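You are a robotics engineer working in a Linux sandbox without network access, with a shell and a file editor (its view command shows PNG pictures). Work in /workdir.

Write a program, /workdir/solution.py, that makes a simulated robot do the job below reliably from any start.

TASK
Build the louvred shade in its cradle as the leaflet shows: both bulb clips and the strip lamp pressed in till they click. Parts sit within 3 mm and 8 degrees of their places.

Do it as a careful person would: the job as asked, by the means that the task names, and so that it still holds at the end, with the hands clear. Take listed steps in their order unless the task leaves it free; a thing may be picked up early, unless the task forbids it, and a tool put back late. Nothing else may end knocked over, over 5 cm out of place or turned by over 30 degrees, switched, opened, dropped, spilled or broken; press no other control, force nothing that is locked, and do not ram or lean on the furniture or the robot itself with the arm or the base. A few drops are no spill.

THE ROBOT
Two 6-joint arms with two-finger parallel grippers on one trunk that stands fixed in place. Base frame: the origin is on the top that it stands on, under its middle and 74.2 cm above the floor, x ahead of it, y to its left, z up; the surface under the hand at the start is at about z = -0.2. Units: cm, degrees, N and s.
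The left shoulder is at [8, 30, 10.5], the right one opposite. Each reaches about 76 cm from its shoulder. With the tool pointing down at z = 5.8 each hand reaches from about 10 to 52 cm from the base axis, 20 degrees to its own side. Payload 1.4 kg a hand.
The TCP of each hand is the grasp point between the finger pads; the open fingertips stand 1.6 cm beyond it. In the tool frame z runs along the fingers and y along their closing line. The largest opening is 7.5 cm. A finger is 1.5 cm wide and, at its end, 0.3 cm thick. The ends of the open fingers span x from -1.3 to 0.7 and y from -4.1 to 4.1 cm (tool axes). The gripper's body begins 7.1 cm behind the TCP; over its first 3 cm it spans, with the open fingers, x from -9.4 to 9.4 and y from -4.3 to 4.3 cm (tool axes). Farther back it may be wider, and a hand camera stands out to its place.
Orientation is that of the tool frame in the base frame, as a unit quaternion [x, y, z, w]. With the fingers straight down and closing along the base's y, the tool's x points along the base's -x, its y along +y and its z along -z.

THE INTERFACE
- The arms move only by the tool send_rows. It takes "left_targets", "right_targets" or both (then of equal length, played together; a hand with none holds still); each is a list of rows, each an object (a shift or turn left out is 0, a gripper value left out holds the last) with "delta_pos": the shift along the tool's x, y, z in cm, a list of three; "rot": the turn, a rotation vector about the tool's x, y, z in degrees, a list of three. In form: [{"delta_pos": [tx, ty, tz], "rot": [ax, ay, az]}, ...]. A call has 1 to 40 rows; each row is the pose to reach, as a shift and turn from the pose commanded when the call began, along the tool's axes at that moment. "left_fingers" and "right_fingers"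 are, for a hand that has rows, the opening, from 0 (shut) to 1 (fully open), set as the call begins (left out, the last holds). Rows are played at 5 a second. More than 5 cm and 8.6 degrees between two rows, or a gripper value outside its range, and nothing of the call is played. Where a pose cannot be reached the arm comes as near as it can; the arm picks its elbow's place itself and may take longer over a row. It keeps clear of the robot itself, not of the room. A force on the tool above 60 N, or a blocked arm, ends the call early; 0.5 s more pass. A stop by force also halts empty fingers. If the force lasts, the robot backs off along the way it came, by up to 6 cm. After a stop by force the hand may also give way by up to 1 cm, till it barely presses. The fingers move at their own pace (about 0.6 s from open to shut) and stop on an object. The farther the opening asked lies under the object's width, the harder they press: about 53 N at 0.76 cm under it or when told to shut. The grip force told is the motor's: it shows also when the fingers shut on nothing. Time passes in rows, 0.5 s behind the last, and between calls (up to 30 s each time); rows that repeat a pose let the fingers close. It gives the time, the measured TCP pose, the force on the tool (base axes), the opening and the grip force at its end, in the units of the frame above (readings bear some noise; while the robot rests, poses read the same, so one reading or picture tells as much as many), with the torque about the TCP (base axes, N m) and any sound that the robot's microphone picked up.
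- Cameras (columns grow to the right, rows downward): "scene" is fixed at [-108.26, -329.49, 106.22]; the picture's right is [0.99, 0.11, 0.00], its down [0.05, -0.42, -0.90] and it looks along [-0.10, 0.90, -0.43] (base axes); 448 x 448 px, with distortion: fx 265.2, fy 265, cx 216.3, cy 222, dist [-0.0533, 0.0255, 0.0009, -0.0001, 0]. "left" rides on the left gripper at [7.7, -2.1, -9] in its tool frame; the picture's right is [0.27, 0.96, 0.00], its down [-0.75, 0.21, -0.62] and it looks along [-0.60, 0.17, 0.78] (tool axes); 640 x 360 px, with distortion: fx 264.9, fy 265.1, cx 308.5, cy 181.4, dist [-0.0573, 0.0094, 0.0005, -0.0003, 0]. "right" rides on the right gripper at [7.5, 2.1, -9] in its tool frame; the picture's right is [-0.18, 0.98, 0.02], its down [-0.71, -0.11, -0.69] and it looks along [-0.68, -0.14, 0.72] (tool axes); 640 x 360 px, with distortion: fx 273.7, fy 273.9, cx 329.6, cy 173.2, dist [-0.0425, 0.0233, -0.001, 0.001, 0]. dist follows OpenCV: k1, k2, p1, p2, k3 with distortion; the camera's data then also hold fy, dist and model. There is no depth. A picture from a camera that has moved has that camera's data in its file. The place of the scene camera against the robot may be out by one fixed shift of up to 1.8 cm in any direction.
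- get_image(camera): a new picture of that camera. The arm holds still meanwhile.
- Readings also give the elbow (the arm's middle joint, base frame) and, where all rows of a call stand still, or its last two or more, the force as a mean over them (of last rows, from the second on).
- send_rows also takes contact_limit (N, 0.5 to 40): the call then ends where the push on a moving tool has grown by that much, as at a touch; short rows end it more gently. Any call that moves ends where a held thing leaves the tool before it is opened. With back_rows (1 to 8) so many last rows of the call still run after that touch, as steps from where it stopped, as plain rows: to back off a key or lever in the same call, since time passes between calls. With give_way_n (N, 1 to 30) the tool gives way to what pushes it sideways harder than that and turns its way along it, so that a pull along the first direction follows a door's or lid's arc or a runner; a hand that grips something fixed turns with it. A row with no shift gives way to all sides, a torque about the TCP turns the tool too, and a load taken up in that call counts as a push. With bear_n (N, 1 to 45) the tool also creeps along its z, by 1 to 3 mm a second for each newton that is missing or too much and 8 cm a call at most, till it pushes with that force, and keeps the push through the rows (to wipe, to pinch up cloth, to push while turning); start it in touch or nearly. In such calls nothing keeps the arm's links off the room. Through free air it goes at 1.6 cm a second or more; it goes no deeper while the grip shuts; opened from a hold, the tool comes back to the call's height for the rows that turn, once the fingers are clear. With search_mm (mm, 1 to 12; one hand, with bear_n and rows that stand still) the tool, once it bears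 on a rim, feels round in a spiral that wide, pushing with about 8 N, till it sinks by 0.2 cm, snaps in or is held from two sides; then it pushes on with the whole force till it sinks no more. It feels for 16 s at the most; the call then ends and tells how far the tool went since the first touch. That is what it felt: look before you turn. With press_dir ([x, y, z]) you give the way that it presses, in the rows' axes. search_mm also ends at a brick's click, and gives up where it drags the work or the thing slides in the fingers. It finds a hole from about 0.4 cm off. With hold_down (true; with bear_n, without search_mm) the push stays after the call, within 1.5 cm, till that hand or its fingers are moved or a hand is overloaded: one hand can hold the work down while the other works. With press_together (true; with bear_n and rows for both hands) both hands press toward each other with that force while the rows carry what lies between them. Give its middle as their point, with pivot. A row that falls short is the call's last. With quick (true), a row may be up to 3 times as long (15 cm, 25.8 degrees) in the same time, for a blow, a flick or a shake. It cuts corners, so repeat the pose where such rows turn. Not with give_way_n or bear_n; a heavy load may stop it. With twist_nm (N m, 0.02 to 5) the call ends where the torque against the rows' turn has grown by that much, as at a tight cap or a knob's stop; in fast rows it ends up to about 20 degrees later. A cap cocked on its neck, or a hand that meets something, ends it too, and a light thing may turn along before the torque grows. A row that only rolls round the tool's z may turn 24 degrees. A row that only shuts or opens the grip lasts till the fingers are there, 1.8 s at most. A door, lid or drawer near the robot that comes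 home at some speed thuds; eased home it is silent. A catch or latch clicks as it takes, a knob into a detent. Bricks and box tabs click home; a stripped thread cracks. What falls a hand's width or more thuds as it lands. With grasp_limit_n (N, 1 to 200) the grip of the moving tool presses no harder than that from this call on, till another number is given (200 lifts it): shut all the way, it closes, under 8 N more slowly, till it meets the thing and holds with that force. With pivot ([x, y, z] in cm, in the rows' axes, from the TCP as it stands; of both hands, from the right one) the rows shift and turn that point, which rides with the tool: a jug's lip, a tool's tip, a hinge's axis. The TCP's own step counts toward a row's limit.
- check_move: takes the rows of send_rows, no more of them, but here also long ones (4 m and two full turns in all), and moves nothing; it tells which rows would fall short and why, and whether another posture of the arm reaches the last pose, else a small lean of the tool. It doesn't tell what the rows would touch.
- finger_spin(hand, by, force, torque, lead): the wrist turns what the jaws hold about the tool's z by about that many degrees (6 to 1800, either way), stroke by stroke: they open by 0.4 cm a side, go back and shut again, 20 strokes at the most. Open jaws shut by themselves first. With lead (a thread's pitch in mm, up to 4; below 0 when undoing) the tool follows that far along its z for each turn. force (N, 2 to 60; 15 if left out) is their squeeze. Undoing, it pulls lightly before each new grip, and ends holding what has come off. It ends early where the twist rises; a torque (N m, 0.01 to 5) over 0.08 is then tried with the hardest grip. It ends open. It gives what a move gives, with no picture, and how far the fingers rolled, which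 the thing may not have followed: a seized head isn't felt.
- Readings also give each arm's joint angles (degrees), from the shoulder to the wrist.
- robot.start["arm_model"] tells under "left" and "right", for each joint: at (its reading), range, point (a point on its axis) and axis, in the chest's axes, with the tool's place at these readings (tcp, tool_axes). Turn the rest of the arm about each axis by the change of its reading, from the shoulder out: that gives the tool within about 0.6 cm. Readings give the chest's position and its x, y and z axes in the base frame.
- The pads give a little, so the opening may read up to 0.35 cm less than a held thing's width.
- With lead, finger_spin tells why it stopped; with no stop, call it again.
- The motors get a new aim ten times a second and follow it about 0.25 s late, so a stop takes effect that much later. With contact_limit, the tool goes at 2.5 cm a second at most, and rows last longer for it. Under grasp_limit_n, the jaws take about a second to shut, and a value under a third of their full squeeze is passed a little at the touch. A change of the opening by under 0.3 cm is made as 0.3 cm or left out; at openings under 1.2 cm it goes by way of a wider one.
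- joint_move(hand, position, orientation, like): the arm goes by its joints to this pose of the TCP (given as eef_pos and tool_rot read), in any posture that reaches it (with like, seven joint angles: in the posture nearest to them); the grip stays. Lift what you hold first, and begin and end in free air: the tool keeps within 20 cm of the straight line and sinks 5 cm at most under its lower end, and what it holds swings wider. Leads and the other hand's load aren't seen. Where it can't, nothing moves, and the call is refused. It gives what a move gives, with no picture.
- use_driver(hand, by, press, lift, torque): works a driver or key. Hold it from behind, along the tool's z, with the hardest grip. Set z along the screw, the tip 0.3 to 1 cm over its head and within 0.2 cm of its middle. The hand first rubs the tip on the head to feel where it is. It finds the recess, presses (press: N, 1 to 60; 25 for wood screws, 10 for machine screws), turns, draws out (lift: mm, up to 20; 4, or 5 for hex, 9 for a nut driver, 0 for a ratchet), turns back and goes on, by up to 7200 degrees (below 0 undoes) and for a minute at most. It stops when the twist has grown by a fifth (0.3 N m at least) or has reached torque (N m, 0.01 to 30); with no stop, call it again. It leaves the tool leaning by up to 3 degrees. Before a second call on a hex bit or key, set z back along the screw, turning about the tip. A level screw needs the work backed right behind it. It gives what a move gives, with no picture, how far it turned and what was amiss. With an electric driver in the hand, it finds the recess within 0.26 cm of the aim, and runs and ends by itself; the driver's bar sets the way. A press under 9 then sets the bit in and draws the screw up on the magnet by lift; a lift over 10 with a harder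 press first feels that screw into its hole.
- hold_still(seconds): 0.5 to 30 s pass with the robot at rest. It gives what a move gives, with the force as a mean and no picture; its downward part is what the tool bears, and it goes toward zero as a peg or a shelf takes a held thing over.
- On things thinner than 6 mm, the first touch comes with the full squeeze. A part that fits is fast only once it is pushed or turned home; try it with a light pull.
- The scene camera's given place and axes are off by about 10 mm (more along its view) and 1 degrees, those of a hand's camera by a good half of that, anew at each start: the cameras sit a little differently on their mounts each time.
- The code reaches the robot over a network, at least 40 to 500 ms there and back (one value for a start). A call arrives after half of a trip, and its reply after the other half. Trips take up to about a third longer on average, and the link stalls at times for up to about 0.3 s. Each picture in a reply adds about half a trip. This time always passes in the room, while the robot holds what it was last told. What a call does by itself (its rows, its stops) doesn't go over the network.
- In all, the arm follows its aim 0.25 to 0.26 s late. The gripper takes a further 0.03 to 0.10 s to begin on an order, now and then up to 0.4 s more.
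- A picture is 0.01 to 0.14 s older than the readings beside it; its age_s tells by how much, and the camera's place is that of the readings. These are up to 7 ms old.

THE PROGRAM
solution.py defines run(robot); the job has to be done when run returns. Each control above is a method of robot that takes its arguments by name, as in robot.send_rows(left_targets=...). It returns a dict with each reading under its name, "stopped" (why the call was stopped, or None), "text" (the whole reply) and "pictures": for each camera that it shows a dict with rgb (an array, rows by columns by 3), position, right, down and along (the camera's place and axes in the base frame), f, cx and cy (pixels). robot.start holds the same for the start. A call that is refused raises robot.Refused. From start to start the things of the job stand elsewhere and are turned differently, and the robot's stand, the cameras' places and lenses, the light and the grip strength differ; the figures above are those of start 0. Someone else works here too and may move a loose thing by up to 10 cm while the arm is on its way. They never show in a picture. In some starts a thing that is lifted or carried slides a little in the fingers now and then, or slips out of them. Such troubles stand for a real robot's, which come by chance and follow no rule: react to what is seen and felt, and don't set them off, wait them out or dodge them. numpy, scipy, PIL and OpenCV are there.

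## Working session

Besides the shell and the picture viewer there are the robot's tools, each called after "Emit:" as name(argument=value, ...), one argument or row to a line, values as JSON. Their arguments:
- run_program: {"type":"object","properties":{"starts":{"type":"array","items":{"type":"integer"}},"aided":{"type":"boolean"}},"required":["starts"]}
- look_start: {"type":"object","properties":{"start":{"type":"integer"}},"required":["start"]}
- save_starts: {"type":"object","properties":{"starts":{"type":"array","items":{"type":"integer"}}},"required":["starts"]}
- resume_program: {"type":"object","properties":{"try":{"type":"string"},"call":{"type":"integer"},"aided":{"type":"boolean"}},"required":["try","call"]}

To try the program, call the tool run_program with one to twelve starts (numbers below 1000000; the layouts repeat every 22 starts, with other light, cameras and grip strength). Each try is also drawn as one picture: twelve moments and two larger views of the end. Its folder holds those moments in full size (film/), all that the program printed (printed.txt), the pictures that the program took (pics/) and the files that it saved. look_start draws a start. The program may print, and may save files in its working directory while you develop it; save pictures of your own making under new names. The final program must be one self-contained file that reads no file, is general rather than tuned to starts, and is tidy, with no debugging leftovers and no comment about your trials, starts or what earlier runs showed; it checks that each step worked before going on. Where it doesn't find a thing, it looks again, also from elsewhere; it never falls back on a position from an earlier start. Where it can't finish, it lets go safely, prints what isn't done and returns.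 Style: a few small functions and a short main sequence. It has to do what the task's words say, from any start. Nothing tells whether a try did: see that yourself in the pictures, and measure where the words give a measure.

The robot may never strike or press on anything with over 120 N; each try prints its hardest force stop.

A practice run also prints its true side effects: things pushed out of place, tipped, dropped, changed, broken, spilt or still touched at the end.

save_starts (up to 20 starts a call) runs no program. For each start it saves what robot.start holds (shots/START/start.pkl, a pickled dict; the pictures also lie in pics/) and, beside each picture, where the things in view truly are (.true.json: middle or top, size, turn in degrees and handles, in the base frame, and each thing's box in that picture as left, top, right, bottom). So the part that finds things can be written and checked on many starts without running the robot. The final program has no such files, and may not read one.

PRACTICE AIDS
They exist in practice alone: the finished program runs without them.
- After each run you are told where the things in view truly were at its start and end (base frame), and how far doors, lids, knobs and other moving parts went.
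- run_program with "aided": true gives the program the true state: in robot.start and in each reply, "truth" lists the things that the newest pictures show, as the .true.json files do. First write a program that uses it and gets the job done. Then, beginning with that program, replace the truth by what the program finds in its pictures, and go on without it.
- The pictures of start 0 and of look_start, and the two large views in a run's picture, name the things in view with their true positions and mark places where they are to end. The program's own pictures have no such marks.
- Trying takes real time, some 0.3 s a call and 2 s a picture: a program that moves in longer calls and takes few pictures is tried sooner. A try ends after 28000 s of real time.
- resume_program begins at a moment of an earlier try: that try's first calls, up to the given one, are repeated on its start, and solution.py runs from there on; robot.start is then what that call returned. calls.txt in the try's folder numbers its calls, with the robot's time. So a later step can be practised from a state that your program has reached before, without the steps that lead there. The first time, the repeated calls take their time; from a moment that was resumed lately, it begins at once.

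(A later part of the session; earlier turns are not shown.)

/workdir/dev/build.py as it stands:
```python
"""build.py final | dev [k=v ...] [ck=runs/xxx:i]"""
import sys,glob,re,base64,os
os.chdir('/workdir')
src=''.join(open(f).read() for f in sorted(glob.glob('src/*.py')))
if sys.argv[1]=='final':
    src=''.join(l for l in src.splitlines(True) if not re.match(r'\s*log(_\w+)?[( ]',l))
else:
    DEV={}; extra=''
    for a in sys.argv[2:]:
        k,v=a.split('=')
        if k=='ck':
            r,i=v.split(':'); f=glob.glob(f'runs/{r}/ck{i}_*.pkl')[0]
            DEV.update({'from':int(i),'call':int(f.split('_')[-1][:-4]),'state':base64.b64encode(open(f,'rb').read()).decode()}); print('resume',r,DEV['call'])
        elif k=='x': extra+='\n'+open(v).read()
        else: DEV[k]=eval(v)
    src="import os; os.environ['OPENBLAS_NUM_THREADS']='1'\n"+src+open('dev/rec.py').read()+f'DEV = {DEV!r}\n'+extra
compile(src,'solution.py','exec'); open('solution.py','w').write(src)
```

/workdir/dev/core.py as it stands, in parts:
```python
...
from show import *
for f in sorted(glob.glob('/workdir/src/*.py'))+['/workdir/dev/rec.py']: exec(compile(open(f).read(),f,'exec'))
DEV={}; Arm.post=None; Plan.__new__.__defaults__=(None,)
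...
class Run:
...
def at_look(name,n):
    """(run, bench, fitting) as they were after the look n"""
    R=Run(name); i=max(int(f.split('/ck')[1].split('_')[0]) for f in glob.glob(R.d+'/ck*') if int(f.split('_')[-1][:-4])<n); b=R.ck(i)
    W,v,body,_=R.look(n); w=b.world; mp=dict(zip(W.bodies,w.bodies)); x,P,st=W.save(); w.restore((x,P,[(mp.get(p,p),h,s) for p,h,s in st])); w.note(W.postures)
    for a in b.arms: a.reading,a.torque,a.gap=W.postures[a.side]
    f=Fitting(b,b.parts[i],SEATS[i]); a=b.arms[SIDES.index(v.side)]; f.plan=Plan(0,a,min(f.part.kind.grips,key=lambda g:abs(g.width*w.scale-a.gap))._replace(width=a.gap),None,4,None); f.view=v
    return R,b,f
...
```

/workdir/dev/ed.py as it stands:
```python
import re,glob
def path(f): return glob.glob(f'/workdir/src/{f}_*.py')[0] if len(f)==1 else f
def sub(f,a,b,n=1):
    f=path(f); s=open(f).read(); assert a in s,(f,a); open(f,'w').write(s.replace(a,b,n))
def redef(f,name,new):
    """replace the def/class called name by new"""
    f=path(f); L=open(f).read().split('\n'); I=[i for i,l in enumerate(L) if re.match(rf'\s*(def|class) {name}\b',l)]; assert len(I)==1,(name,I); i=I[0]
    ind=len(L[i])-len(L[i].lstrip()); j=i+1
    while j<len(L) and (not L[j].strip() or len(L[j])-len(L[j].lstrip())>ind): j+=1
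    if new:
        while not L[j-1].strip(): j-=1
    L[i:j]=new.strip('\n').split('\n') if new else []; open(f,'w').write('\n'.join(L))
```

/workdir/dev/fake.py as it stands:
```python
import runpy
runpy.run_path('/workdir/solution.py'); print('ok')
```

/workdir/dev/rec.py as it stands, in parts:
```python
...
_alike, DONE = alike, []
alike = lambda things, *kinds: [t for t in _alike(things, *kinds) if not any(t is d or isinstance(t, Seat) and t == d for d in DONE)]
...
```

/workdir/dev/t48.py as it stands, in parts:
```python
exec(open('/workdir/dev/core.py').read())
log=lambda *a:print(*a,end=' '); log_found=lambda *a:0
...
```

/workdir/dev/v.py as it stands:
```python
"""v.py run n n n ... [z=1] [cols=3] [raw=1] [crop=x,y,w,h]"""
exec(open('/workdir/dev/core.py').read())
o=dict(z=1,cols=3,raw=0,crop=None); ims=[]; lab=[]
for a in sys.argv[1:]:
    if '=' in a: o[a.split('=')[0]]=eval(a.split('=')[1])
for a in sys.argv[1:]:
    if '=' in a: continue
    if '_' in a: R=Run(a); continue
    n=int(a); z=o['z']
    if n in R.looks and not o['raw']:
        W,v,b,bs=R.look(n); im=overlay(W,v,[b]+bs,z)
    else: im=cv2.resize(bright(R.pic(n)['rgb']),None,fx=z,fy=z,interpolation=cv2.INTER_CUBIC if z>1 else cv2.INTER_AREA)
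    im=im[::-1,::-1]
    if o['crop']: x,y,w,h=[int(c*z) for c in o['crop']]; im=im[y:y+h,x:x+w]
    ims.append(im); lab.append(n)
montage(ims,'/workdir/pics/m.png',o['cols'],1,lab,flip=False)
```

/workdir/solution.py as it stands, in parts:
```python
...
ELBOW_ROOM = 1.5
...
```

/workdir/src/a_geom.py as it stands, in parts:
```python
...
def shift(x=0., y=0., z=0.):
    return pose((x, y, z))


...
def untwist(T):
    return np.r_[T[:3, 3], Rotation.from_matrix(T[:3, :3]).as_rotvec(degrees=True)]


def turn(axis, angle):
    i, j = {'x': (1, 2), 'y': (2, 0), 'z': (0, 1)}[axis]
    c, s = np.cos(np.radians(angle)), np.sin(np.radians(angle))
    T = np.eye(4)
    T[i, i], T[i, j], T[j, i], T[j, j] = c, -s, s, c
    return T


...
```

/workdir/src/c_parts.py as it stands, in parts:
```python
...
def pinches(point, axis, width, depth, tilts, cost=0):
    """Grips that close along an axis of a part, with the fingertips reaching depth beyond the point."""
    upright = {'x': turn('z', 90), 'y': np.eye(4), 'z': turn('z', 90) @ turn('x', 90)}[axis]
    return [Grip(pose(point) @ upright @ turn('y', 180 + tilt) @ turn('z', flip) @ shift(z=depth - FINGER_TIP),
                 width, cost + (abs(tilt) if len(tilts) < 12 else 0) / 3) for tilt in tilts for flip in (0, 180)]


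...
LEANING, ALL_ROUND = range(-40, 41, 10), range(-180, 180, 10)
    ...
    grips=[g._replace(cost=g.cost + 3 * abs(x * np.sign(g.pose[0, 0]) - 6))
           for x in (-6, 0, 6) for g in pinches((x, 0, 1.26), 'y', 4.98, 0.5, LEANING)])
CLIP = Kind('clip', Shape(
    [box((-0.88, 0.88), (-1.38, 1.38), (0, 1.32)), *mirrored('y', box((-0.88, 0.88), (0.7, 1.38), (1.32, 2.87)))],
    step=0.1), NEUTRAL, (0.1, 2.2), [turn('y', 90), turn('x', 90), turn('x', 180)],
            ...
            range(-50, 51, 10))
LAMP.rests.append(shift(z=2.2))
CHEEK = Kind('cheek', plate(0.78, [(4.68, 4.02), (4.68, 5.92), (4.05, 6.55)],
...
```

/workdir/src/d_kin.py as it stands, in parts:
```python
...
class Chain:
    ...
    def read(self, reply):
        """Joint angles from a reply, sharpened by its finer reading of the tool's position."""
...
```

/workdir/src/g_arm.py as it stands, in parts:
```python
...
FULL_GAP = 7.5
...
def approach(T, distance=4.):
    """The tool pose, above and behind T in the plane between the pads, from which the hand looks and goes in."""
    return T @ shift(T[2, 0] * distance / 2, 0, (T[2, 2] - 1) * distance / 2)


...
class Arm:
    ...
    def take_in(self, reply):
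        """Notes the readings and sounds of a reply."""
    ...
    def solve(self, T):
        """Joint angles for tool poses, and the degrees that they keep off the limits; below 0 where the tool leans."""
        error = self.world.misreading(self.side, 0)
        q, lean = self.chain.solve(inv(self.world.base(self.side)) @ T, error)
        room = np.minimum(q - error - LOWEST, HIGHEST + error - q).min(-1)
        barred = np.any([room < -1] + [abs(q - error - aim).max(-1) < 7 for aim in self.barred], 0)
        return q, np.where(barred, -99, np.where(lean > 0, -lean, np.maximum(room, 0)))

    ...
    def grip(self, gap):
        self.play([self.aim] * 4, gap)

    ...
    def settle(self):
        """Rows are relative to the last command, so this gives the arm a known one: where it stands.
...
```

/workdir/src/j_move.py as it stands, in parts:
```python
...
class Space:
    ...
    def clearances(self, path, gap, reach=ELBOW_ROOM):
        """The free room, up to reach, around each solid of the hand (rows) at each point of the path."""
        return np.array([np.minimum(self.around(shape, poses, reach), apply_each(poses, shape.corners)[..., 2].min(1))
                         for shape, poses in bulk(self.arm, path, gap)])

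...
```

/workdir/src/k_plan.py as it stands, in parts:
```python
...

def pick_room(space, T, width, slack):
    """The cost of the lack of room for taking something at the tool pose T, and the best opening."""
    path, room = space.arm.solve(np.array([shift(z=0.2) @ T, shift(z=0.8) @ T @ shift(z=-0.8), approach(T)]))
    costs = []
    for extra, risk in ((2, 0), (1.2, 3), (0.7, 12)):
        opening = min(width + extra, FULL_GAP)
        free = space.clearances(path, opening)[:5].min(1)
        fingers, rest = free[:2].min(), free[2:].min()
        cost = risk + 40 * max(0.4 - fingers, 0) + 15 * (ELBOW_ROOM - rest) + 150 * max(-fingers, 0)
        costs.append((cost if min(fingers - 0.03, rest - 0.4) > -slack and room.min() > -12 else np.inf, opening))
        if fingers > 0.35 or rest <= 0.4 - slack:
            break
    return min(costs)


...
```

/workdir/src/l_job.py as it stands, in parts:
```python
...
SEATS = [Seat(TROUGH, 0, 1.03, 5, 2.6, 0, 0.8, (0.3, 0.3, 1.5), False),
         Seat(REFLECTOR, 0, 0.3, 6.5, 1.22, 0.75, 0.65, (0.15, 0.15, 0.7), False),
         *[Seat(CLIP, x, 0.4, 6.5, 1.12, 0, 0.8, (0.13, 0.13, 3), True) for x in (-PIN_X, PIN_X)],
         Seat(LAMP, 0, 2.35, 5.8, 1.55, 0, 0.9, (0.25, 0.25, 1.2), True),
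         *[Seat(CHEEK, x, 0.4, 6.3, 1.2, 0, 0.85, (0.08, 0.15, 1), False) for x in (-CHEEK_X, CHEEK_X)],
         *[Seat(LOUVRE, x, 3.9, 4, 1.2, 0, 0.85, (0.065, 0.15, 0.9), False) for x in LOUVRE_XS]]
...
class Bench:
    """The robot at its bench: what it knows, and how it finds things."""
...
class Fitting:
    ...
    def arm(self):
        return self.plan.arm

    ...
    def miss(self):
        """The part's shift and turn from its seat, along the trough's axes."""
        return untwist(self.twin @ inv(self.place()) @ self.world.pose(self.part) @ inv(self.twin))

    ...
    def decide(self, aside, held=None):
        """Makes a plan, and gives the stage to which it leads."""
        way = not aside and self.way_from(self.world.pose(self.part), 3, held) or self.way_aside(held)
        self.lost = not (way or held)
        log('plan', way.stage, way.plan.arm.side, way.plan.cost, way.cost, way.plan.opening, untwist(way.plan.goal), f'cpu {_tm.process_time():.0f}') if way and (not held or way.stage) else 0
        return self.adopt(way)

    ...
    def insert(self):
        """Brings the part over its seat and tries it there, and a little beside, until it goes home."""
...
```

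```bash
cd /workdir && cat src/f_world.py src/e_view.py
```

```text
# ---------------------------------------------------------------- the estimate of arms and things

SIDES = ('left', 'right')
# Errors of an arm: joint offsets, sag per N m, gear play, shift of its base, camera mount, finger gap.
OFFSET, SAG, PLAY, BASE, MOUNT, GAP = (slice(*s) for s in ((0, 6), (6, 12), (12, 18), (18, 21), (21, 27), (27, 28)))
ARM_MEAN = np.r_[[0] * 6, [0.04] * 3, [0.25] * 3, [0.13] * 6, [0] * 9, -0.12]
ARM_SPREAD = np.r_[[1.5] * 3, [3] * 3, [0.03] * 3, [0.15] * 3, [0.08] * 6, [0.2] * 3, 0.5, 0.5, 1, [0.5] * 3, 0.03]
WOBBLE = np.tile([0.04, 0.04, 0.04, 0.08, 0.08, 0.08], 2)    # joint error of a single picture
FINE, COARSE = (4, 2, 1.2), (12, 7, 4, 2, 1.2)    # how far (px) an edge may be off, in each round of a fit


def spin_matrix(T):
    """How shifts and turns (degrees) along the axes of T move a body, about the origin (6 x 6)."""
    R = T[:3, :3]
    return np.block([[R, np.radians(cross(T[:3, 3], R.T).T)], [np.zeros((3, 3)), np.radians(R)]])


class Body:
    """A thing whose pose is kept relative to its parent: another body, a hand's side, or None."""

    def __init__(self, kind, index):
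        self.kind, self.shape, self.index = kind, kind and kind.shape, index
        self.parent = self.home = self.size = None


class Jaw:
    """A finger, or with no direction the body of the gripper."""

    def __init__(self, side, direction, shape):
        self.side, self.direction, self.shape, self.size = side, direction, shape, 1


class World:
    """Mean and covariance of the arms' errors, the kit's scale and the poses of the bodies.

    Poses are in the table's frame, on which the robot's stand sits a little high or askew.
    """

    def __init__(self):
        self.chains = {side: Chain(side) for side in SIDES}
        self.mounts, self.postures, self.known, self.bodies = {}, {}, {}, []
        self.x = np.r_[1, ARM_MEAN, ARM_MEAN]
        self.P = np.diag(np.r_[0.05, ARM_SPREAD, ARM_SPREAD] ** 2)
        self.errors = {side: 1 + len(ARM_MEAN) * i + np.arange(len(ARM_MEAN)) for i, side in enumerate(SIDES)}
        self.jaws = {side: [Jaw(side, d, shape) for d, shape in HAND.items()] for side in SIDES}
        self.stand = self.add(None)
        self.put(self.stand, None, shift(z=0.4), [0.001, 0.001, 0.6, 0.5, 0.5, 0.001])

    def add(self, kind):
        self.bodies.append(Body(kind, len(self.x) + np.arange(6)))
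        self.x = np.pad(self.x, (0, 6))
        self.P = np.pad(self.P, (0, 6))
        self.P[-6:, -6:] = np.eye(6)
        self.known = {}
        return self.bodies[-1]

    def put(self, body, parent, T, spread, frame=None):
        """Takes the body to be at T, riding on parent, give or take spread."""
        body.parent, body.home = parent, inv(self.pose(parent)) @ T
        self.x[body.index], self.known = 0, {}
        self.P[body.index, :] = self.P[:, body.index] = 0
        self.loosen(body, spread, frame)

    def move(self, body, T):
        body.home, self.known = body.home @ T, {}

    def loosen(self, body, spread, frame=None):
        """Adds doubt about a body's pose: shifts and turns along the frame, by default a level one at its middle."""
        frame = pose(self.middle(body)) if frame is None else frame
        root = np.linalg.solve(spin_matrix(self.pose(body)), spin_matrix(frame)) * spread
        self.P[np.ix_(body.index, body.index)] += root @ root.T

    def ground(self, body):
        """Corrects the whole estimate by the knowledge that the body stands on the table."""
        i = body.index[2]
        gain = self.P[i] / (self.P[i, i] + 0.01 ** 2)
        self.x, self.known = self.x - gain * self.pose(body)[2, 3], {}
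        self.P = self.P - np.outer(gain, self.P[i])

    def middle(self, body):
        return apply(self.pose(body), body.shape.middle * self.size(body) if body.shape else np.zeros(3))

    def save(self):
        return self.x.copy(), self.P.copy(), [(b.parent, b.home, b.size) for b in self.bodies]

    def restore(self, saved):
        self.x, self.P, self.known = saved[0].copy(), saved[1].copy(), {}
        for body, state in zip(self.bodies, saved[2]):
            body.parent, body.home, body.size = state

    def note(self, postures):
        self.postures, self.known = postures, {}

    @property
    def scale(self):
        return self.x[0]

    def size(self, thing):
        return thing.size or self.scale

    def sized_pose(self, thing):
        return self.pose(thing) * np.r_[[self.size(thing)] * 3, 1]

    def located(self):
        return [b for b in self.bodies if b.shape and b.home is not None]

    def solids(self):
        return self.located() + sum(self.jaws.values(), [])

    def misreading(self, side, load):
        """True joint angles minus their readings."""
        e = self.x[self.errors[side]]
        return e[OFFSET] + e[SAG] * load + e[PLAY] * np.tanh(load / 0.2)

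    def base(self, side):
        return self.pose(self.stand) @ pose(self.x[self.errors[side][BASE]])

    def mount(self, side):
        return self.mounts[side] @ twist(self.x[self.errors[side][MOUNT]])

    def pose(self, thing, view=None):
        """Pose of a body, a jaw, a side's tool or a view's camera: now, or when the view was taken."""
        return self.linearised(thing, view)[0]

    def linearised(self, thing, view):
        """Pose of a thing, and its motion per unit of the state and of the view's wobble."""
        if (thing, view) not in self.known:
            self.known[thing, view] = self.derive(thing, view)
        T, J = self.known[thing, view]
        return T, J.copy()

    def derive(self, thing, view):
        if thing is None:
            return np.eye(4), np.zeros((6, len(self.x) + 12))
        if thing in SIDES:
            return self.derive_tool(thing, view)
        if isinstance(thing, Body):
            T, J = self.linearised(thing.parent, view)
            T = T @ thing.home @ pose(self.x[thing.index[:3]])
            J[:, thing.index] = spin_matrix(T)
            return T @ twist(self.x[thing.index] * [0, 0, 0, 1, 1, 1]), J
        if isinstance(thing, View):
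            T, J = self.linearised(thing.side, thing)
            T = T @ self.mount(thing.side)
            J[:, self.errors[thing.side][MOUNT]] = spin_matrix(T)
            return T, J
        T, J = self.linearised(thing.side, view)
        i = self.errors[thing.side][GAP][0]
        J[:3, i] = T[:3, 1] * thing.direction / 2
        return T @ shift(y=thing.direction * ((view or self).postures[thing.side][2] + self.x[i]) / 2), J

    def derive_tool(self, side, view):
        q, load, _ = (view or self).postures[side]
        index, own = self.errors[side], 6 * SIDES.index(side) + np.arange(6)
        q = q + self.misreading(side, load) + (view.wobble[own] if view else 0)
        base, J = self.base(side), self.linearised(self.stand, None)[1]
        S = spin_matrix(base) @ self.chains[side].screws(q)
        J[:, index[OFFSET]] = J[:, len(self.x) + own] = S
        J[:, index[SAG]], J[:, index[PLAY]], J[:3, index[BASE]] = S * load, S * np.tanh(load / 0.2), base[:3, :3]
        return base @ self.chains[side].tool(q), J

    def in_sight(self, view, points, own=None, solids=None):
        """Which of the points are in the picture and not hidden."""
        C = self.pose(view)
        seen = view.shows(apply(inv(C), points))
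        for thing in self.solids() if solids is None else solids:
            if seen.any():
                back, size = inv(self.pose(thing, view)), self.size(thing)
                margin = 0.06 if isinstance(thing, Jaw) and thing is not own else -0.02
                seen[seen] = ~thing.shape.hides(apply(back, C[:3, 3]) / size, apply(back, points[seen]) / size, margin)
        return seen

    def adjust(self, views, measure, blurs):
        """Moves the estimate to agree with the views. measure(blur) gives the evidence for one round."""
        n, prior, certainty = len(self.x), self.x.copy(), np.linalg.inv(self.P)
        columns = {v: np.r_[:n, n + 12 * i:n + 12 * i + 12] for i, v in enumerate(views)}
        for blur in blurs:
            evidence = measure(blur)
            for fade in (1, 0.8, 0.6):
                H = np.diag(np.r_[np.zeros(n), np.tile(WOBBLE ** -2, len(views))])
                H[:n, :n] = certainty
                g = H @ np.concatenate([prior - self.x] + [-v.wobble for v in views])
                for item in evidence:
                    rows, misses, motions = item.equations(self, blur * fade)
                    A = np.zeros((rows.shape[1], len(H)))
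                    for view, motion in motions:
                        A[:, columns[view]] += motion
                    used = np.nonzero(A.any(0))[0]
                    A = A[:, used]
                    H[np.ix_(used, used)] += A.T @ (rows.T @ rows) @ A
                    g[used] += A.T @ (rows.T @ misses)
                step = np.linalg.solve(H, g)
                self.x, self.known = self.x + step[:n], {}
                for view in views:
                    view.wobble = view.wobble + step[columns[view][n:]]
        self.P = np.linalg.inv(H)[:n, :n]

    def fit(self, views, things, blurs=FINE):
        def measure(blur):
            outlines = [Outline(self, v, t, int(2.5 * blur) + 1) for v in views for t in things]
            return [o for o in outlines if len(o.points) > 5]
        self.adjust(views, measure, blurs)

    def adopt(self, view):
        """Makes the joint errors found in a fresh view those of the arm."""
        own, index = 6 * SIDES.index(view.side) + np.arange(6), self.errors[view.side][OFFSET]
        self.x[index] += view.wobble[own]
        self.P[index, index] += WOBBLE[own] ** 2
        view.wobble, self.known = np.zeros(12), {}

    def supports(self, views, thing):
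        """How well the pictures bear out all the thing's edges and those of either end (0 by chance, 1 at best)."""
        outlines = [Outline(self, view, thing, 6) for view in views]
        weights = np.hstack([o.light * [np.ones_like(o.end), o.end < 0, o.end > 0] for o in outlines])
        return weights @ np.concatenate([o.marks() for o in outlines]) / (weights.sum(1) + [10, 5, 5])

    def support(self, views, thing):
        return self.supports(views, thing)[0]


class Outline:
    """Evidence: the visible edge points of a thing in one view, and the picture's edges near them."""

    def __init__(self, world, view, thing, reach):
        self.view, self.thing = view, thing
        shape, size = thing.shape, world.size(thing)
        T = world.pose(thing, view)
        M = inv(world.pose(view)) @ T
        i = shape.facing(inv(M)[:3, 3] / size)
        uv = view.pixels(apply(M, shape.points[i] * size))
        run = view.pixels(apply(M, (shape.points[i] + shape.tangents[i] * shape.step) * size)) - uv
        keep = np.diff(np.cumsum(np.minimum(norm(run) / 3, 1)).astype(int), prepend=0) > 0
        keep[keep] = world.in_sight(view, apply(T, shape.points[i[keep]] * size), thing)
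        self.points, self.uv, self.normal = shape.points[i[keep]], uv[keep], unit(run[keep])[:, ::-1] * [1, -1]
        crosswise = abs(shape.tangents[i[keep]] @ shape.axis) < 0.7
        self.end = np.sign((self.points - shape.middle) @ shape.axis) * crosswise
        self.offset, self.clear, self.light = np.zeros((0, 1)), np.zeros((0, 1)), np.zeros(0)
        if keep.any():
            self.offset, self.clear = view.edges_near(self.uv, self.normal, reach)
            self.light = sample(view.light, self.uv)

    def marks(self):
        hit = np.max(self.clear * np.exp(-0.5 * self.offset ** 2), 1)
        return hit - 0.2 * (self.clear.sum(1) - hit)

    def equations(self, world, blur):
        (C, camera_motion), (T, motion) = world.linearised(self.view, None), world.linearised(self.thing, self.view)
        arm = self.points @ T[:3, :3].T
        points = arm * world.size(self.thing) + T[:3, 3]
        local = apply(inv(C), points)
        miss = self.offset - np.sum((self.view.pixels(local) - self.uv) * self.normal, 1)[:, None]
        odds = self.clear * np.exp(-0.5 * (miss / blur) ** 2)
        total = odds.sum(1) + 1e-9
        trust = total / (total + 0.25)
        weight = np.sqrt(trust / (1.5 + trust.sum() / 100)) / max(0.6 * blur, 0.6)
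        slope = self.normal * self.view.focal / local[:, 2:]
        slope = np.c_[slope, -np.sum(slope * local[:, :2], 1) / local[:, 2]] @ C[:3, :3].T
        rows = np.c_[slope, cross(points, slope), np.sum(slope * arm, 1)]
        growth = np.eye(1, motion.shape[1]) * (self.thing.size is None)
        return (rows * weight[:, None], np.sum(odds * miss, 1) / total * weight,
                [(self.view, np.vstack([motion - camera_motion, growth]))])


class Overlap:
    """Evidence: rays of two views that point at the same spots, and so have to meet."""

    def __init__(self, views, rays):
        self.views, self.rays = views, rays

    def equations(self, world, blur):
        (A, motion_a), (B, motion_b) = (world.linearised(v, None) for v in self.views)
        a, b, t = self.rays[0] @ A[:3, :3].T, self.rays[1] @ B[:3, :3].T, A[:3, 3] - B[:3, 3]
        per_pixel = np.hypot(norm(cross(a, t)), norm(cross(b, t))) / self.views[0].focal[0]
        n = cross(a, b)
        miss = n @ t / per_pixel
        n -= np.outer(n @ t, t) / (t @ t)
        weight = 1 / (1 + (miss / blur) ** 2) / max(blur, 0.6)
        rows = np.c_[n, cross(a, cross(b, t)) + cross(A[:3, 3], n)] * (weight / per_pixel)[:, None]
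        return rows, -miss * weight, list(zip(self.views, (motion_a, -motion_b)))


# ---------------------------------------------------------------- pictures

OPPONENT = np.float32([[0.33, 0.34, 0.33], [0.9, -0.9, 0], [0.35, 0.35, -0.7]])


def sample(image, uv):
    uv = uv.astype(np.float32)
    out = cv2.remap(image, uv.reshape(len(uv), -1, 2), None, cv2.INTER_LINEAR)
    return out.reshape(uv.shape[:-1] + image.shape[2:])


class View:
    """One picture of a hand camera, with the state of both arms when it was taken."""

    def __init__(self, side, picture, postures, white=1):
        self.side, self.postures = side, postures
        self.rgb = np.asarray(picture['rgb'], np.uint8)
        self.grey = white * np.percentile(self.rgb[::4, ::4].mean(2), 50)
        brightest = cv2.dilate(cv2.blur(self.rgb, (3, 3)), np.ones((11, 11))).mean(2)
        self.light = np.float32(np.clip(2.5 * brightest / np.mean(self.grey) - 0.5, 0.05, 1))    # low in deep shadow
        self.focal = np.array([picture['f'], picture.get('fy', picture['f'])])
        self.centre = np.array([picture['cx'], picture['cy']])
        self.lens = np.array(picture.get('dist', [0] * 5), float)
        self.size = np.array(self.rgb.shape[1::-1])
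        self.wobble, self.edges = np.zeros(12), None
        colour = cv2.GaussianBlur(cv2.transform(self.rgb.astype(np.float32), 32 * OPPONENT), (0, 0), 0.7)
        self.colour = colour.astype(np.int16)
        self.grain = np.percentile(norm(cv2.Sobel(colour, -1, 1, 0, scale=1 / 8)[::3, ::3]), 40) + 5

    def pixels(self, points):
        """Where points, given in the camera's axes, show in the picture."""
        xy = np.clip(points[..., :2] / np.maximum(points[..., 2:], 0.01), -1.8, 1.8)
        k1, k2, p1, p2, _ = self.lens
        r2 = np.minimum(np.sum(xy * xy, -1, keepdims=True), 3)
        bend = 1 + k1 * r2 + k2 * r2 * r2 + 2 * (xy @ [p2, p1])[..., None]
        return (xy * bend + r2 * [p2, p1]) * self.focal + self.centre

    def shows(self, points):
        uv = self.pixels(points)
        return (points[..., 2] > 2) & np.all((uv > 3) & (uv < self.size - 4), -1)

    def rays(self, uv):
        xy = cv2.undistortPoints(((uv - self.centre) / self.focal)[:, None], np.eye(3), self.lens)
        return unit(np.c_[xy[:, 0], np.ones(len(uv))])

    def edges_near(self, uv, normal, reach):
        """Offsets (px) and clearness (0 to 1) of the picture's edges along each point's normal."""
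        tangent = normal[:, ::-1] * [1, -1]
        steps = np.arange(-reach - 2, reach + 3)
        grid = (uv[:, None, None] + steps[:, None, None] * normal[:, None, None]
                + np.array([-1.5, 0, 1.5])[:, None] * tangent[:, None, None])
        before, on, after = np.moveaxis(sample(self.colour, grid).astype(np.float32), 2, 0)
        profile = before + on + after
        across, lengthwise = norm(profile[:, 2:] - profile[:, :-2]) / 6, norm(after - before)[:, 2:-2] / 3
        left, mid, right = across[:, :-2], across[:, 1:-1], across[:, 2:]
        strength = np.maximum(mid - 1.3 * lengthwise, 0) * ((mid > left) & (mid >= right))
        offset = steps[2:-2] + np.clip(0.5 * (right - left) / (2 * mid - left - right + 1e-6), -0.5, 0.5)
        clear = strength ** 2 / (strength ** 2 + (3 * self.grain) ** 2)
        best = np.argsort(-clear, 1)[:, :2 + reach // 2]
        return np.take_along_axis(offset, best, 1), np.take_along_axis(clear, best, 1)
```

```bash
cd /workdir && python dev/v.py 037_start166 138 140 145 148 cols=2 z=1
```

```text
(no output)
```

View /workdir/pics/m.png

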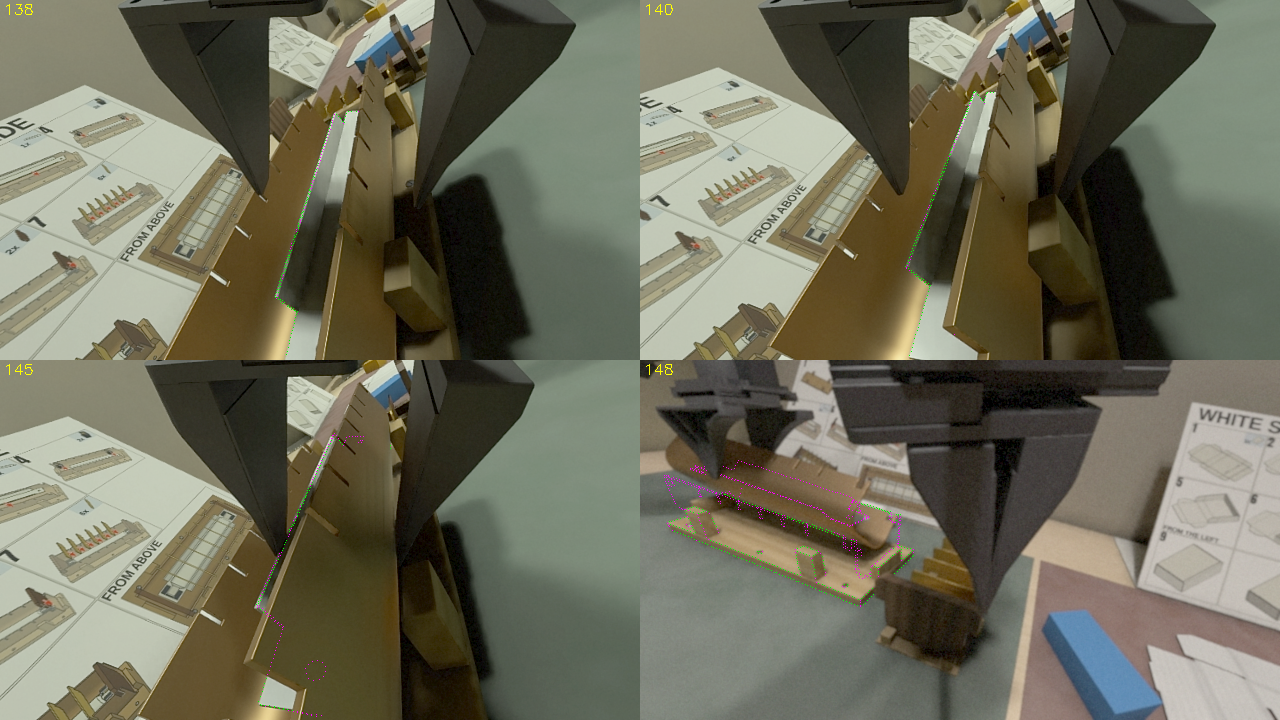

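```bash
cd /workdir && grep -h " grip " runs/037_start17[0-2]/printed.txt | awk '{print $(NF-1), $NF}' | sort -n | head -24 | tr '\n' ';'; echo; python - <<'E'
import sys; sys.path.insert(0,'dev')
exec(open('dev/core.py').read())
R=Run('037_start170')
g=[e[2]['left_finger_gap'] for e in R.L[10:100] if 'left_finger_gap' in e[2]]
print(sorted(set(g))[:12])
E
python - <<'E'
import sys; sys.path.insert(0,'/workdir/dev')
from ed import *
redef('k','pick_room','''
def pick_room(space, T, width, slack):
    """The cost of the lack of room for taking something at the tool pose T, and the best opening."""
    path, room = space.arm.solve(np.array([shift(z=0.2) @ T, shift(z=0.8) @ T @ shift(z=-0.8), approach(T)]))
    costs = [(np.inf, 0)]
    for extra, risk in ((0.7, 12), (1.2, 3), (2, 0)):
        opening = min(width + extra, FULL_GAP)
        free = space.clearances(path, opening)[:5].min(1)
        fingers, rest = free[:2].min(), free[2:].min()
        if min(fingers - 0.03, rest - 0.4) < -slack or room.min() < -12:
            break    # opened wider, the fingers would shut on what is in their way
        costs.append((risk + 40 * max(0.4 - fingers, 0) + 15 * (ELBOW_ROOM - rest) + 150 * max(-fingers, 0), opening))
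    return min(costs)
''')
sub('c','''           for x in (-6, 0, 6) for g in pinches((x, 0, 1.26), 'y', 4.98, 0.5, LEANING)])''',
'''           for x in (-6, 0, 6) for g in pinches((x, 0, 1.26), 'y', 4.98, 0.5, LEANING)]
    + [g._replace(pose=turn('z', yaw) @ shift(0, 2.44, 1.29) @ turn('x', -35) @ g.pose)
       for yaw in (0, 180) for g in pinches((0, 0, 0), 'y', 0.1, 1, LEANING, 70)])''')
sub('c',"LAMP.rests.append(shift(z=2.2))","LAMP.rests.append(shift(z=2))")
E
cat dev/t48.py
```

```text
[0.0, 0.27, 1.39, 2.31, 3.03]
exec(open('/workdir/dev/core.py').read())
log=lambda *a:print(*a,end=' '); log_found=lambda *a:0
class _tm: process_time=time.process_time
np.set_printoptions(precision=0,suppress=True,linewidth=170)
b,part=loads(pickle.load(open('/tmp/b169.pkl','rb'))); W=b.world
def at(a,q,gap):
    a.reading=q-a.world.misreading(a.side,a.torque); a.gap=gap; a.world.note({**a.world.postures,a.side:(a.reading,a.torque,gap)})
f=Fitting(b,part,SEATS[3]); f.decide(False); a=f.arm
q=a.solve(approach(W.pose(part)@f.plan.take))[0]
for c in stream('/workdir/runs/037_start169/ctl.pkl'):
    if c['n']>200 and c['side']=='right':
        at(a,c['r'],0); t=time.process_time()
        try: print(np.array(Space(a).route(q,5))[:3].ravel(),end=' ')
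        except Trouble as e: print(e,end=' ')
        print(round(time.process_time()-t,1))
```

```bash
cd /workdir && for r in 170 171 172 173 174 175; do dev/l 037_start$r 0 2000 'zzz' 5000 | grep " grip " | awk '{print $(NF-1), $NF}' | sort -n | head -7 | tr '\n' ';'; echo; done; cat > dev/t51.py <<'E'
exec(open('/workdir/dev/core.py').read())
log=lambda *a:print(*a); log_found=lambda *a:0
class _tm: process_time=time.process_time
np.set_printoptions(precision=2,suppress=True,linewidth=170)
R,b,f=at_look('037_start166',138); W=b.world
for p,s in zip(b.parts,SEATS): p.kind=s.kind
print(f.miss()); t=time.process_time(); st=f.decide(False); print(st,f.plan.grip.width,untwist(f.plan.grip.pose),time.process_time()-t)
E
python dev/t51.py
```

```text
.10 .20;.10 .20;.10 .20;.10 .20;.14 .20;.14 .20;.27 .30;
.13 .21;.13 .21;.13 .21;.13 .21;.13 .21;.13 .21;.32 .32;
.10 .20;.10 .20;.10 .20;.10 .20;.11 .20;.11 .20;.29 .30;
0 .30;.11 .20;.11 .20;.11 .20;.11 .20;.11 .20;.11 .20;
.10 .19;.10 .19;.10 .19;.10 .19;.10 .19;.10 .19;.27 .29;
0 .32;.12 .21;.12 .21;.12 .21;.12 .21;.12 .21;.12 .21;
[   0.54   -0.71    0.97    0.1    51.66 -172.26]
plan 1 right 96.72196356532561 129.14279505679033 2.103394034381877 [17.04 -3.69  0.    0.    0.   30.  ] cpu 1
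1 0.10339403438187718 [  -0.     -2.76    1.67    0.   -171.67  -54.13] 0.6264396110000001
```

```bash
cd /workdir && cat dev/rec.py | cut -c1-230 | tail -60; sed -n 113,120p runs/037_start166/calls.txt | cut -c1-150
```

```text
    g = {k: v for k, v in globals().items() if isinstance(v, (Kind, Shape)) or isinstance(v, type) and v.__module__ == Kind.__module__}
    g.update({k + '.shape': v.shape for k, v in list(g.items()) if isinstance(v, Kind)}); g.update({f'HAND{k}': v for k, v in HAND.items()}); g['robot'] = REC
    return g
def dumps(o):
    ids = {id(v): k for k, v in _shared().items() if v is not None}; b = _io.BytesIO()
    class P(_pk.Pickler):
        def persistent_id(s, o): return ids.get(id(o))
    P(b).dump(o); return _zl.compress(b.getvalue(), 1)
def loads(b):
    g = _shared()
    class U(_pk.Unpickler):
        def persistent_load(s, k): return g[k]
    return U(_io.BytesIO(_zl.decompress(b))).load()
def log_view(world, views, body, beside, scores, start):
    log('  view', body.kind.name, np.array(scores[:3]), *([f'{max(scores[3:]):.2f}' + '!' * int(np.argmax(scores) > 2)] if scores[3:] else []), *[np.array([world.support([view], b) for b in [body] * (len(views) > 1) + list(beside)
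    k = world.known; world.known = {}; world.before = (start[0], start[1].astype(np.float32))
    for i, view in enumerate(views):
        pic = dict(f=view.focal[0], fy=view.focal[1], cx=view.centre[0], cy=view.centre[1], dist=view.lens)
        if REC: _pk.dump((REC.n - len(views) + 1 + i, dumps((world, view.side, pic, view.postures, body, beside))), REC.views); REC.views.flush()
    world.known = k; world.before = None
_Bench, _run, _fit = Bench, run, Fitting.run
def _fitrun(f, *a_):
    i = SEATS.index(f.seat)
    if i < DEV.get('from', 0) or i in DEV.get('skip', ()): return
    for v in [a.model for a in f.arms]: v.rgb = v.colour = None; v.edges = Edges(0, 0, 0, v.edges.free, 0)
    f.world.known = {}; open(f'ck{i}_{REC.n}.pkl', 'wb').write(dumps(f.bench)); log(f'=== {i}', f.part.kind.name, f'cpu {_tm.process_time():.0f}')
    if i >= DEV.get('to', 99): raise SystemExit('end of the test')
    return _fit(f, *a_)
Fitting.run = _fitrun
_alike, DONE = alike, []
alike = lambda things, *kinds: [t for t in _alike(things, *kinds) if not any(t is d or isinstance(t, Seat) and t == d for d in DONE)]
_look, _survey, VIEWS = Arm.look, Bench.survey, []
def _lookrec(a):
    v = _look(a)
    if VIEWS is not None and 'state' not in DEV: VIEWS.append((REC.n, v))
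    return v
def _surveyrec(b):
    global VIEWS
    _survey(b); _pk.dump([(n, v.side, v.postures, v.wobble) for n, v in VIEWS], open('survey.pkl', 'wb')); VIEWS = None
    pairs = [(m, min((t['centre'] for t in REC.seen if p.kind.name in t['name']), key=lambda c: norm(c - m), default=m + 9)) for p in b.parts + [b.packet] if p.home is not None for m in [b.world.middle(p)]]
    pairs = np.array([p for p in pairs if norm(p[0] - p[1]) < 3.5])
    if len(pairs) > 4: pairs -= pairs.mean(0); pairs[..., 2] = 0; g = Rotation.align_vectors(pairs[:, 1], pairs[:, 0])[0]; b.world.gauge = g.as_matrix(); log('gauge', g.as_rotvec(degrees=True))
    for a in b.arms: log('lag', a.lag[:6].round(2).tolist(), a.lag[12:])
Arm.look, Bench.survey = _lookrec, _surveyrec
_play = Arm.play
def _playrec(a, aims, gap=None):
    r0, a0 = a.reading, a.aim
    _play(a, aims, gap)
    _pk.dump(dict(n=REC.n, side=a.side, r0=r0, a0=a0, aims=np.array(aims), r=a.reading, w=a.chain.weight(a.reading), held=a.held and a.held.kind.name, bias=a.lag), open('ctl.pkl', 'ab'))
Arm.play = _playrec
def run(robot):
    global REC
    REC = Recorder(robot, DEV.get('call', 0))
    if 'state' in DEV:
        b = loads(_b64.b64decode(DEV['state']))
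        Bench.__init__ = lambda s, r: s.__dict__.update(b.__dict__); Bench.survey = Bench.make_room = lambda s: None; DONE.extend(x for f in b.fitted for x in (f.part, f.seat))
    try: _run(REC)
    except SystemExit as e: print(e)
    except Exception: print(_tb.format_exc()[-900:]); log(_tb.format_exc())
    log(f'END cpu {_tm.process_time():.0f}')
113 292.3 s get_image
114 292.8 s get_image
115 296.6 s send_rows
116 298.2 s send_rows
117 300.1 s send_rows
118 302.6 s send_rows
119 306.4 s send_rows
120 308.3 s send_rows
```

```bash
cd /workdir && cat > dev/x_late.py <<'E'
def _late(s):
    for a in s.arms:
        a.take_in(s.robot.start); a.settle()
_run1 = _run
def _run(robot):
    Bench.make_room = _late
    _run1(robot)
E
python dev/build.py dev ck=037_start166:1 call=117 to=2 troubles=6 x=dev/x_late.py && python dev/fake.py; dev/l 037_start171 0 2000 'zzz' 5000 | grep -n "TROUBLE\|===" | head -30
```

```text
resume 037_start166 101
ok
39:86 === 0 trough cpu 80
56:113 === 1 reflector cpu 84
59:117 TROUBLE it is not where it was
78:162 === 2 clip cpu 92
110:208 === 3 clip cpu 95
141:256 === 4 lamp cpu 98
161:282 === 5 cheek cpu 100
212:455 TROUBLE it does not go in
255:617 TROUBLE it does not go in
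264:637 === 6 cheek cpu 133
281:664 === 7 louvre cpu 136
300:704 === 8 louvre cpu 139
317:727 === 9 louvre cpu 141
334:755 === 10 louvre cpu 143
353:794 === 11 louvre cpu 146
370:825 === 12 louvre cpu 148
```

Emit:
resume_program(
  try="037_start166",
  call=117,
  aided=true,
)

```text
start 166: the program ran to its end; ended at 308 s after 4 calls; force stops 0; side effects: none; picture: runs/038_start166/film.png
truly, at the start (base frame, cm): 
truly, at the end (base frame, cm): 
Stopped, because expected a matrix (2-D array), got a 1 array.
Not fitted: reflector, clip, clip, lamp, cheek, cheek, louvre, louvre, louvre, louvre, louvre, louvre
```

```bash
cd /workdir && dev/l 038_start166 0 2000 'zzz' 30 | cut -c1-200; dev/l 037_start171 282 460 'view|in hand' 50 | cut -c1-200
```

```text
119 Traceback (most recent call last):
121 END cpu 1
282 === 5 cheek cpu 100
282 plan 0 right 34.38 34.38 2.82 [37.24 6.75 1.56 -.2 -.3 -91.4] cpu 100
285 seen [0 -.01 -.01 0 0 0]
289 grip [.07 0 -.02 .2 0 -.1] .76 .82
290 load .88
310 lined 11 [0 .27 0 -.2 1.5 -.2] 2.55
311 peck [.07 -.16 1.52 .9 -1.4 .3] T(.30 0 1.39 y1 t2)
327 lined 11 [-.38 .21 0 .1 2.3 0] 2.00
328 peck [.40 -.10 1.46 .2 -2.0 .3] T(.60 0 1.49 y1 t3)
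344 lined 11 [0 .27 0 .4 1.3 -.2] 2.10
345 peck [-.06 -.17 1.43 .1 -1.2 .4] T(.20 .01 1.38 y1 t2)
361 lined 11 [-.08 .39 0 -.8 2.4 -.3] 2.15
362 peck [.36 -.14 1.51 1.4 -2.5 -.7] T(.60 .01 1.48 y0 t3)
368 lined 2 [-.02 .01 0 1.2 .7 -.1] 2.27
369 peck [.05 -.19 1.49 -1.1 -.5 .7] T(.50 .11 1.38 y1 t2)
385 lined 11 [.09 .42 0 -.3 1.3 -.4] 2.21
386 peck [-.14 -.09 1.45 .9 -1.2 .3] T(.10 0 1.47 y1 t2)
402 lined 11 [-.05 .15 0 .2 .5 -.1] 2.10
403 peck [.04 -.20 1.45 .1 -.5 -1.6] T(.40 .01 1.37 y-1 t1)
419 lined 11 [-.02 .31 0 -.4 1.5 -.1] 2.13
420 peck [.01 -.11 1.46 .7 -1.4 .7] T(.30 .01 1.37 y2 t2)
436 lined 11 [-.09 .17 0 1.0 1.0 0] 2.08
437 peck [-.26 -.19 1.41 -.4 -.3 2.2] T(.20 .01 1.27 y3 t2)
453 lined 11 [-.11 .37 0 .2 2.8 -.2] 2.47
454 peck [.40 -.14 1.53 .6 -2.6 .8] T(.70 .01 1.46 y2 t3)
455 TROUBLE it does not go in
```

```bash
cd /workdir && cat dev/l; ls runs/038_start166; grep -A14 Traceback runs/038_start166/*.txt | cut -c1-220 | tail -22; dev/l 037_start171 282 330 'zzz' 50 | cut -c1-200; dev/l 037_start171 456 640 'view' 90 | cut -c1-200 | awk 'NR<9 || NR>36'
```

```text
#!/bin/bash
# l run from to [grep -v pattern]
awk -v a=$2 -v b=$3 '$1>=a && $1<=b' /workdir/runs/$1/log.txt | grep -v "head pan" | grep -Ev "${4:-XXXX}" | uniq | head -${5:-60} | cut -c1-170 | sed 's/-0\.00/0/g; s/0\.00/0/g; s/-0\.0\b/0/g; s/\b0\.0\b/0/g; s/\b0\./\./g; s/ \[\]//; s/\[0 0 0 0 0 0\]/=/'
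calls.txt
ctl.pkl
film
film.png
log.pkl
log.txt
looks.pkl
printed.txt
solution.py
runs/038_start166/log.txt:119 Traceback (most recent call last):
runs/038_start166/log.txt-  File "solution.py", line 2113, in run
runs/038_start166/log.txt-    bench.fit(kind)
runs/038_start166/log.txt-    ~~~~~~~~~^^^^^^
runs/038_start166/log.txt-  File "solution.py", line 1685, in fit
runs/038_start166/log.txt-    fittings = [options[i][j] for i, j in zip(*linear_sum_assignment(efforts))]
runs/038_start166/log.txt-                                               ~~~~~~~~~~~~~~~~~~~~~^^^^^^^^^
runs/038_start166/log.txt-ValueError: expected a matrix (2-D array), got a 1 array
runs/038_start166/log.txt-
runs/038_start166/log.txt-121 END cpu 1
282 === 5 cheek cpu 100
282 plan 0 right 34.38 34.38 2.82 [37.24 6.75 1.56 -.2 -.3 -91.4] cpu 100
285   view cheek [.71 .65 .62]
285 seen [0 -.01 -.01 0 0 0]
287   view cheek [.61 .57 .53]
289 grip [.07 0 -.02 .2 0 -.1] .76 .82
290 load .88
291   view cheek [.54 .57 .55]
291 in hand [-.05 0 -.01 .2 .2 0]
294   view cheek [.24 .27 .42] .38 [.52 .60 .41] [.43 .50 .30]
294 in hand [.03 0 0 0 .3 -.1] [-1.71 -.47 7.34 3.0 3.0 .5] T(-1.06 -.49 7.17 y1 t4)
298   view cheek [.20 .32 .37] .30 [.55 .26 .18] [.27 .46 .29]
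298 in hand [-.06 -.02 .07 -.3 -.3 0] [-.21 -.34 2.77 0 .9 .7] T(.31 -.04 2.69 y1 t1)
310 lined 11 [0 .27 0 -.2 1.5 -.2] 2.55
311 peck [.07 -.16 1.52 .9 -1.4 .3] T(.30 0 1.39 y1 t2)
315   view cheek [.41 .37 .34] .32 [.53 .56 .11] [.23 .47 .31]
315 in hand = [-.31 -.10 1.99 -.5 .5 .2] T(.20 .08 1.89 y1 t1)
327 lined 11 [-.38 .21 0 .1 2.3 0] 2.00
328 peck [.40 -.10 1.46 .2 -2.0 .3] T(.60 0 1.49 y1 t3)
458 in hand [.02 0 0 .2 .4 0] [-.55 .47 5.98 -.7 .3 .2] T(.18 .54 5.78 y1 t1)
462 in hand [-.02 0 -.01 0 -.1 -.1] [.51 -.34 3.30 .5 -.1 .3] T(1.08 .01 3.18 y0 t1)
474 lined 11 [.07 .54 0 -1.5 2.6 -.4] 3.49
475 peck [-.17 .23 2.90 4.0 -1.4 .1] T(.08 .49 2.58 y0 t4)
479 in hand [0 0 0 0 .1 0] [-.01 -.20 1.72 -.3 0 -.3] T(.49 0 1.60 y0 t0)
491 lined 11 [.11 .21 0 .1 .6 -.2] 1.64
492 peck [-.12 -.19 1.46 .3 -.3 .1] T(.29 0 1.30 y1 t1)
496 in hand = [-.10 -.18 2.15 -.2 .3 0] T(.39 0 1.90 y1 t0)
632 down [-.05 .02 0 .2 .2 0] T(.09 -.05 .12 y0 t0)
637 check cheek 2 [.48 .35] [.02 0 .02] T(.08 -.02 .12 y0 t0)
637 === 6 cheek cpu 133
637 plan 0 right 20.64 20.64 2.82 [36.39 -20.87 1.61 -.7 .4 -92.0] cpu 134
639 seen [-.02 .03 .04 .2 0 0]
```

```bash
cd /workdir && python - <<'E'
import sys; sys.path.insert(0,'/workdir/dev')
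from ed import *
sub('/workdir/dev/rec.py',"_alike, DONE = alike, []","_bfit = Bench.fit\nBench.fit = lambda b, kind: alike(b.parts, kind) and _bfit(b, kind)\n_alike, DONE = alike, []")
E
python dev/v.py 037_start171 293 294 297 298 314 315 cols=2 z=1.2;  dev/l 037_start171 256 282 'zzz' 50 | cut -c1-200; dev/l 037_start171 617 632 'zzz' 50 | cut -c1-200
```

```text
256 === 4 lamp cpu 98
256 plan 0 right 21.58 21.58 4.62 [36.92 -6.94 3.69 -.1 0 88.8] cpu 98
258   view lamp [.77 .74 .70]
258 seen [-.02 0 -.03 .1 -.1 -.1]
260   view lamp [.72 .68 .65]
262 grip [.08 .06 .07 0 .2 .1] 2.52 2.62
263 load .06
264   view lamp [.39 .71 .68]
264 in hand [.01 -.01 .01 .2 0 -.4]
267   view lamp [.54 .52 .47] [.65 .51 .47] [.41 .48 .25]
267 in hand = [.05 .09 6.10 .3 .3 -.1] T(.03 .11 6.06 y0 t5)
271   view lamp [.58 .56 .52] [.75 .20 .49] [.41 .48 .30]
271 in hand = [.02 .06 2.32 0 0 0] T(.01 .10 2.26 y0 t6)
274 lined 3 [-.03 .03 0 .9 .5 0] 2.33
275 peck [.08 -.03 1.04 -1.4 -1.0 .1] T(0 0 1.06 y0 t7)
276 down [.05 -.14 .09 -.1 0 .2] T(0 0 .06 y0 t6)
277 press 8 [-.01 -.08 .12 0 .2 .2] T(0 0 .06 y0 t6)
278 press 16 [-.02 -.05 .08 .1 .3 .2] T(0 0 .06 y0 t6)
279   TEXT heard: snap
279 press 24 [-.12 .08 .33 .5 .6 .2] T(0 0 .06 y0 t6)
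282 === 5 cheek cpu 100
282 plan 0 right 34.38 34.38 2.82 [37.24 6.75 1.56 -.2 -.3 -91.4] cpu 100
617 TROUBLE it does not go in
620   view cheek [.44 .43 .39] [.46 .23 .37] [.42 .51 .31]
620 in hand = [.34 .26 6.60 2.0 .1 .5] T(.42 .06 6.64 y1 t1)
624   view cheek [.34 .34 .30] .28 [.49 .53 .45] [.20 .48 .36]
624 in hand [-.01 0 -.03 0 -.1 .1] [.33 .04 1.85 -.9 -.1 -.7] T(.29 -.08 1.92 y0 t1)
630 lined 6 [.03 -.05 0 1.7 -.1 -.1] 1.98
631 peck [-.03 -.15 .76 -2.0 -.4 .2] T(-.01 -.17 .82 y0 t3)
632 down [-.05 .02 0 .2 .2 0] T(.09 -.05 .12 y0 t0)
```

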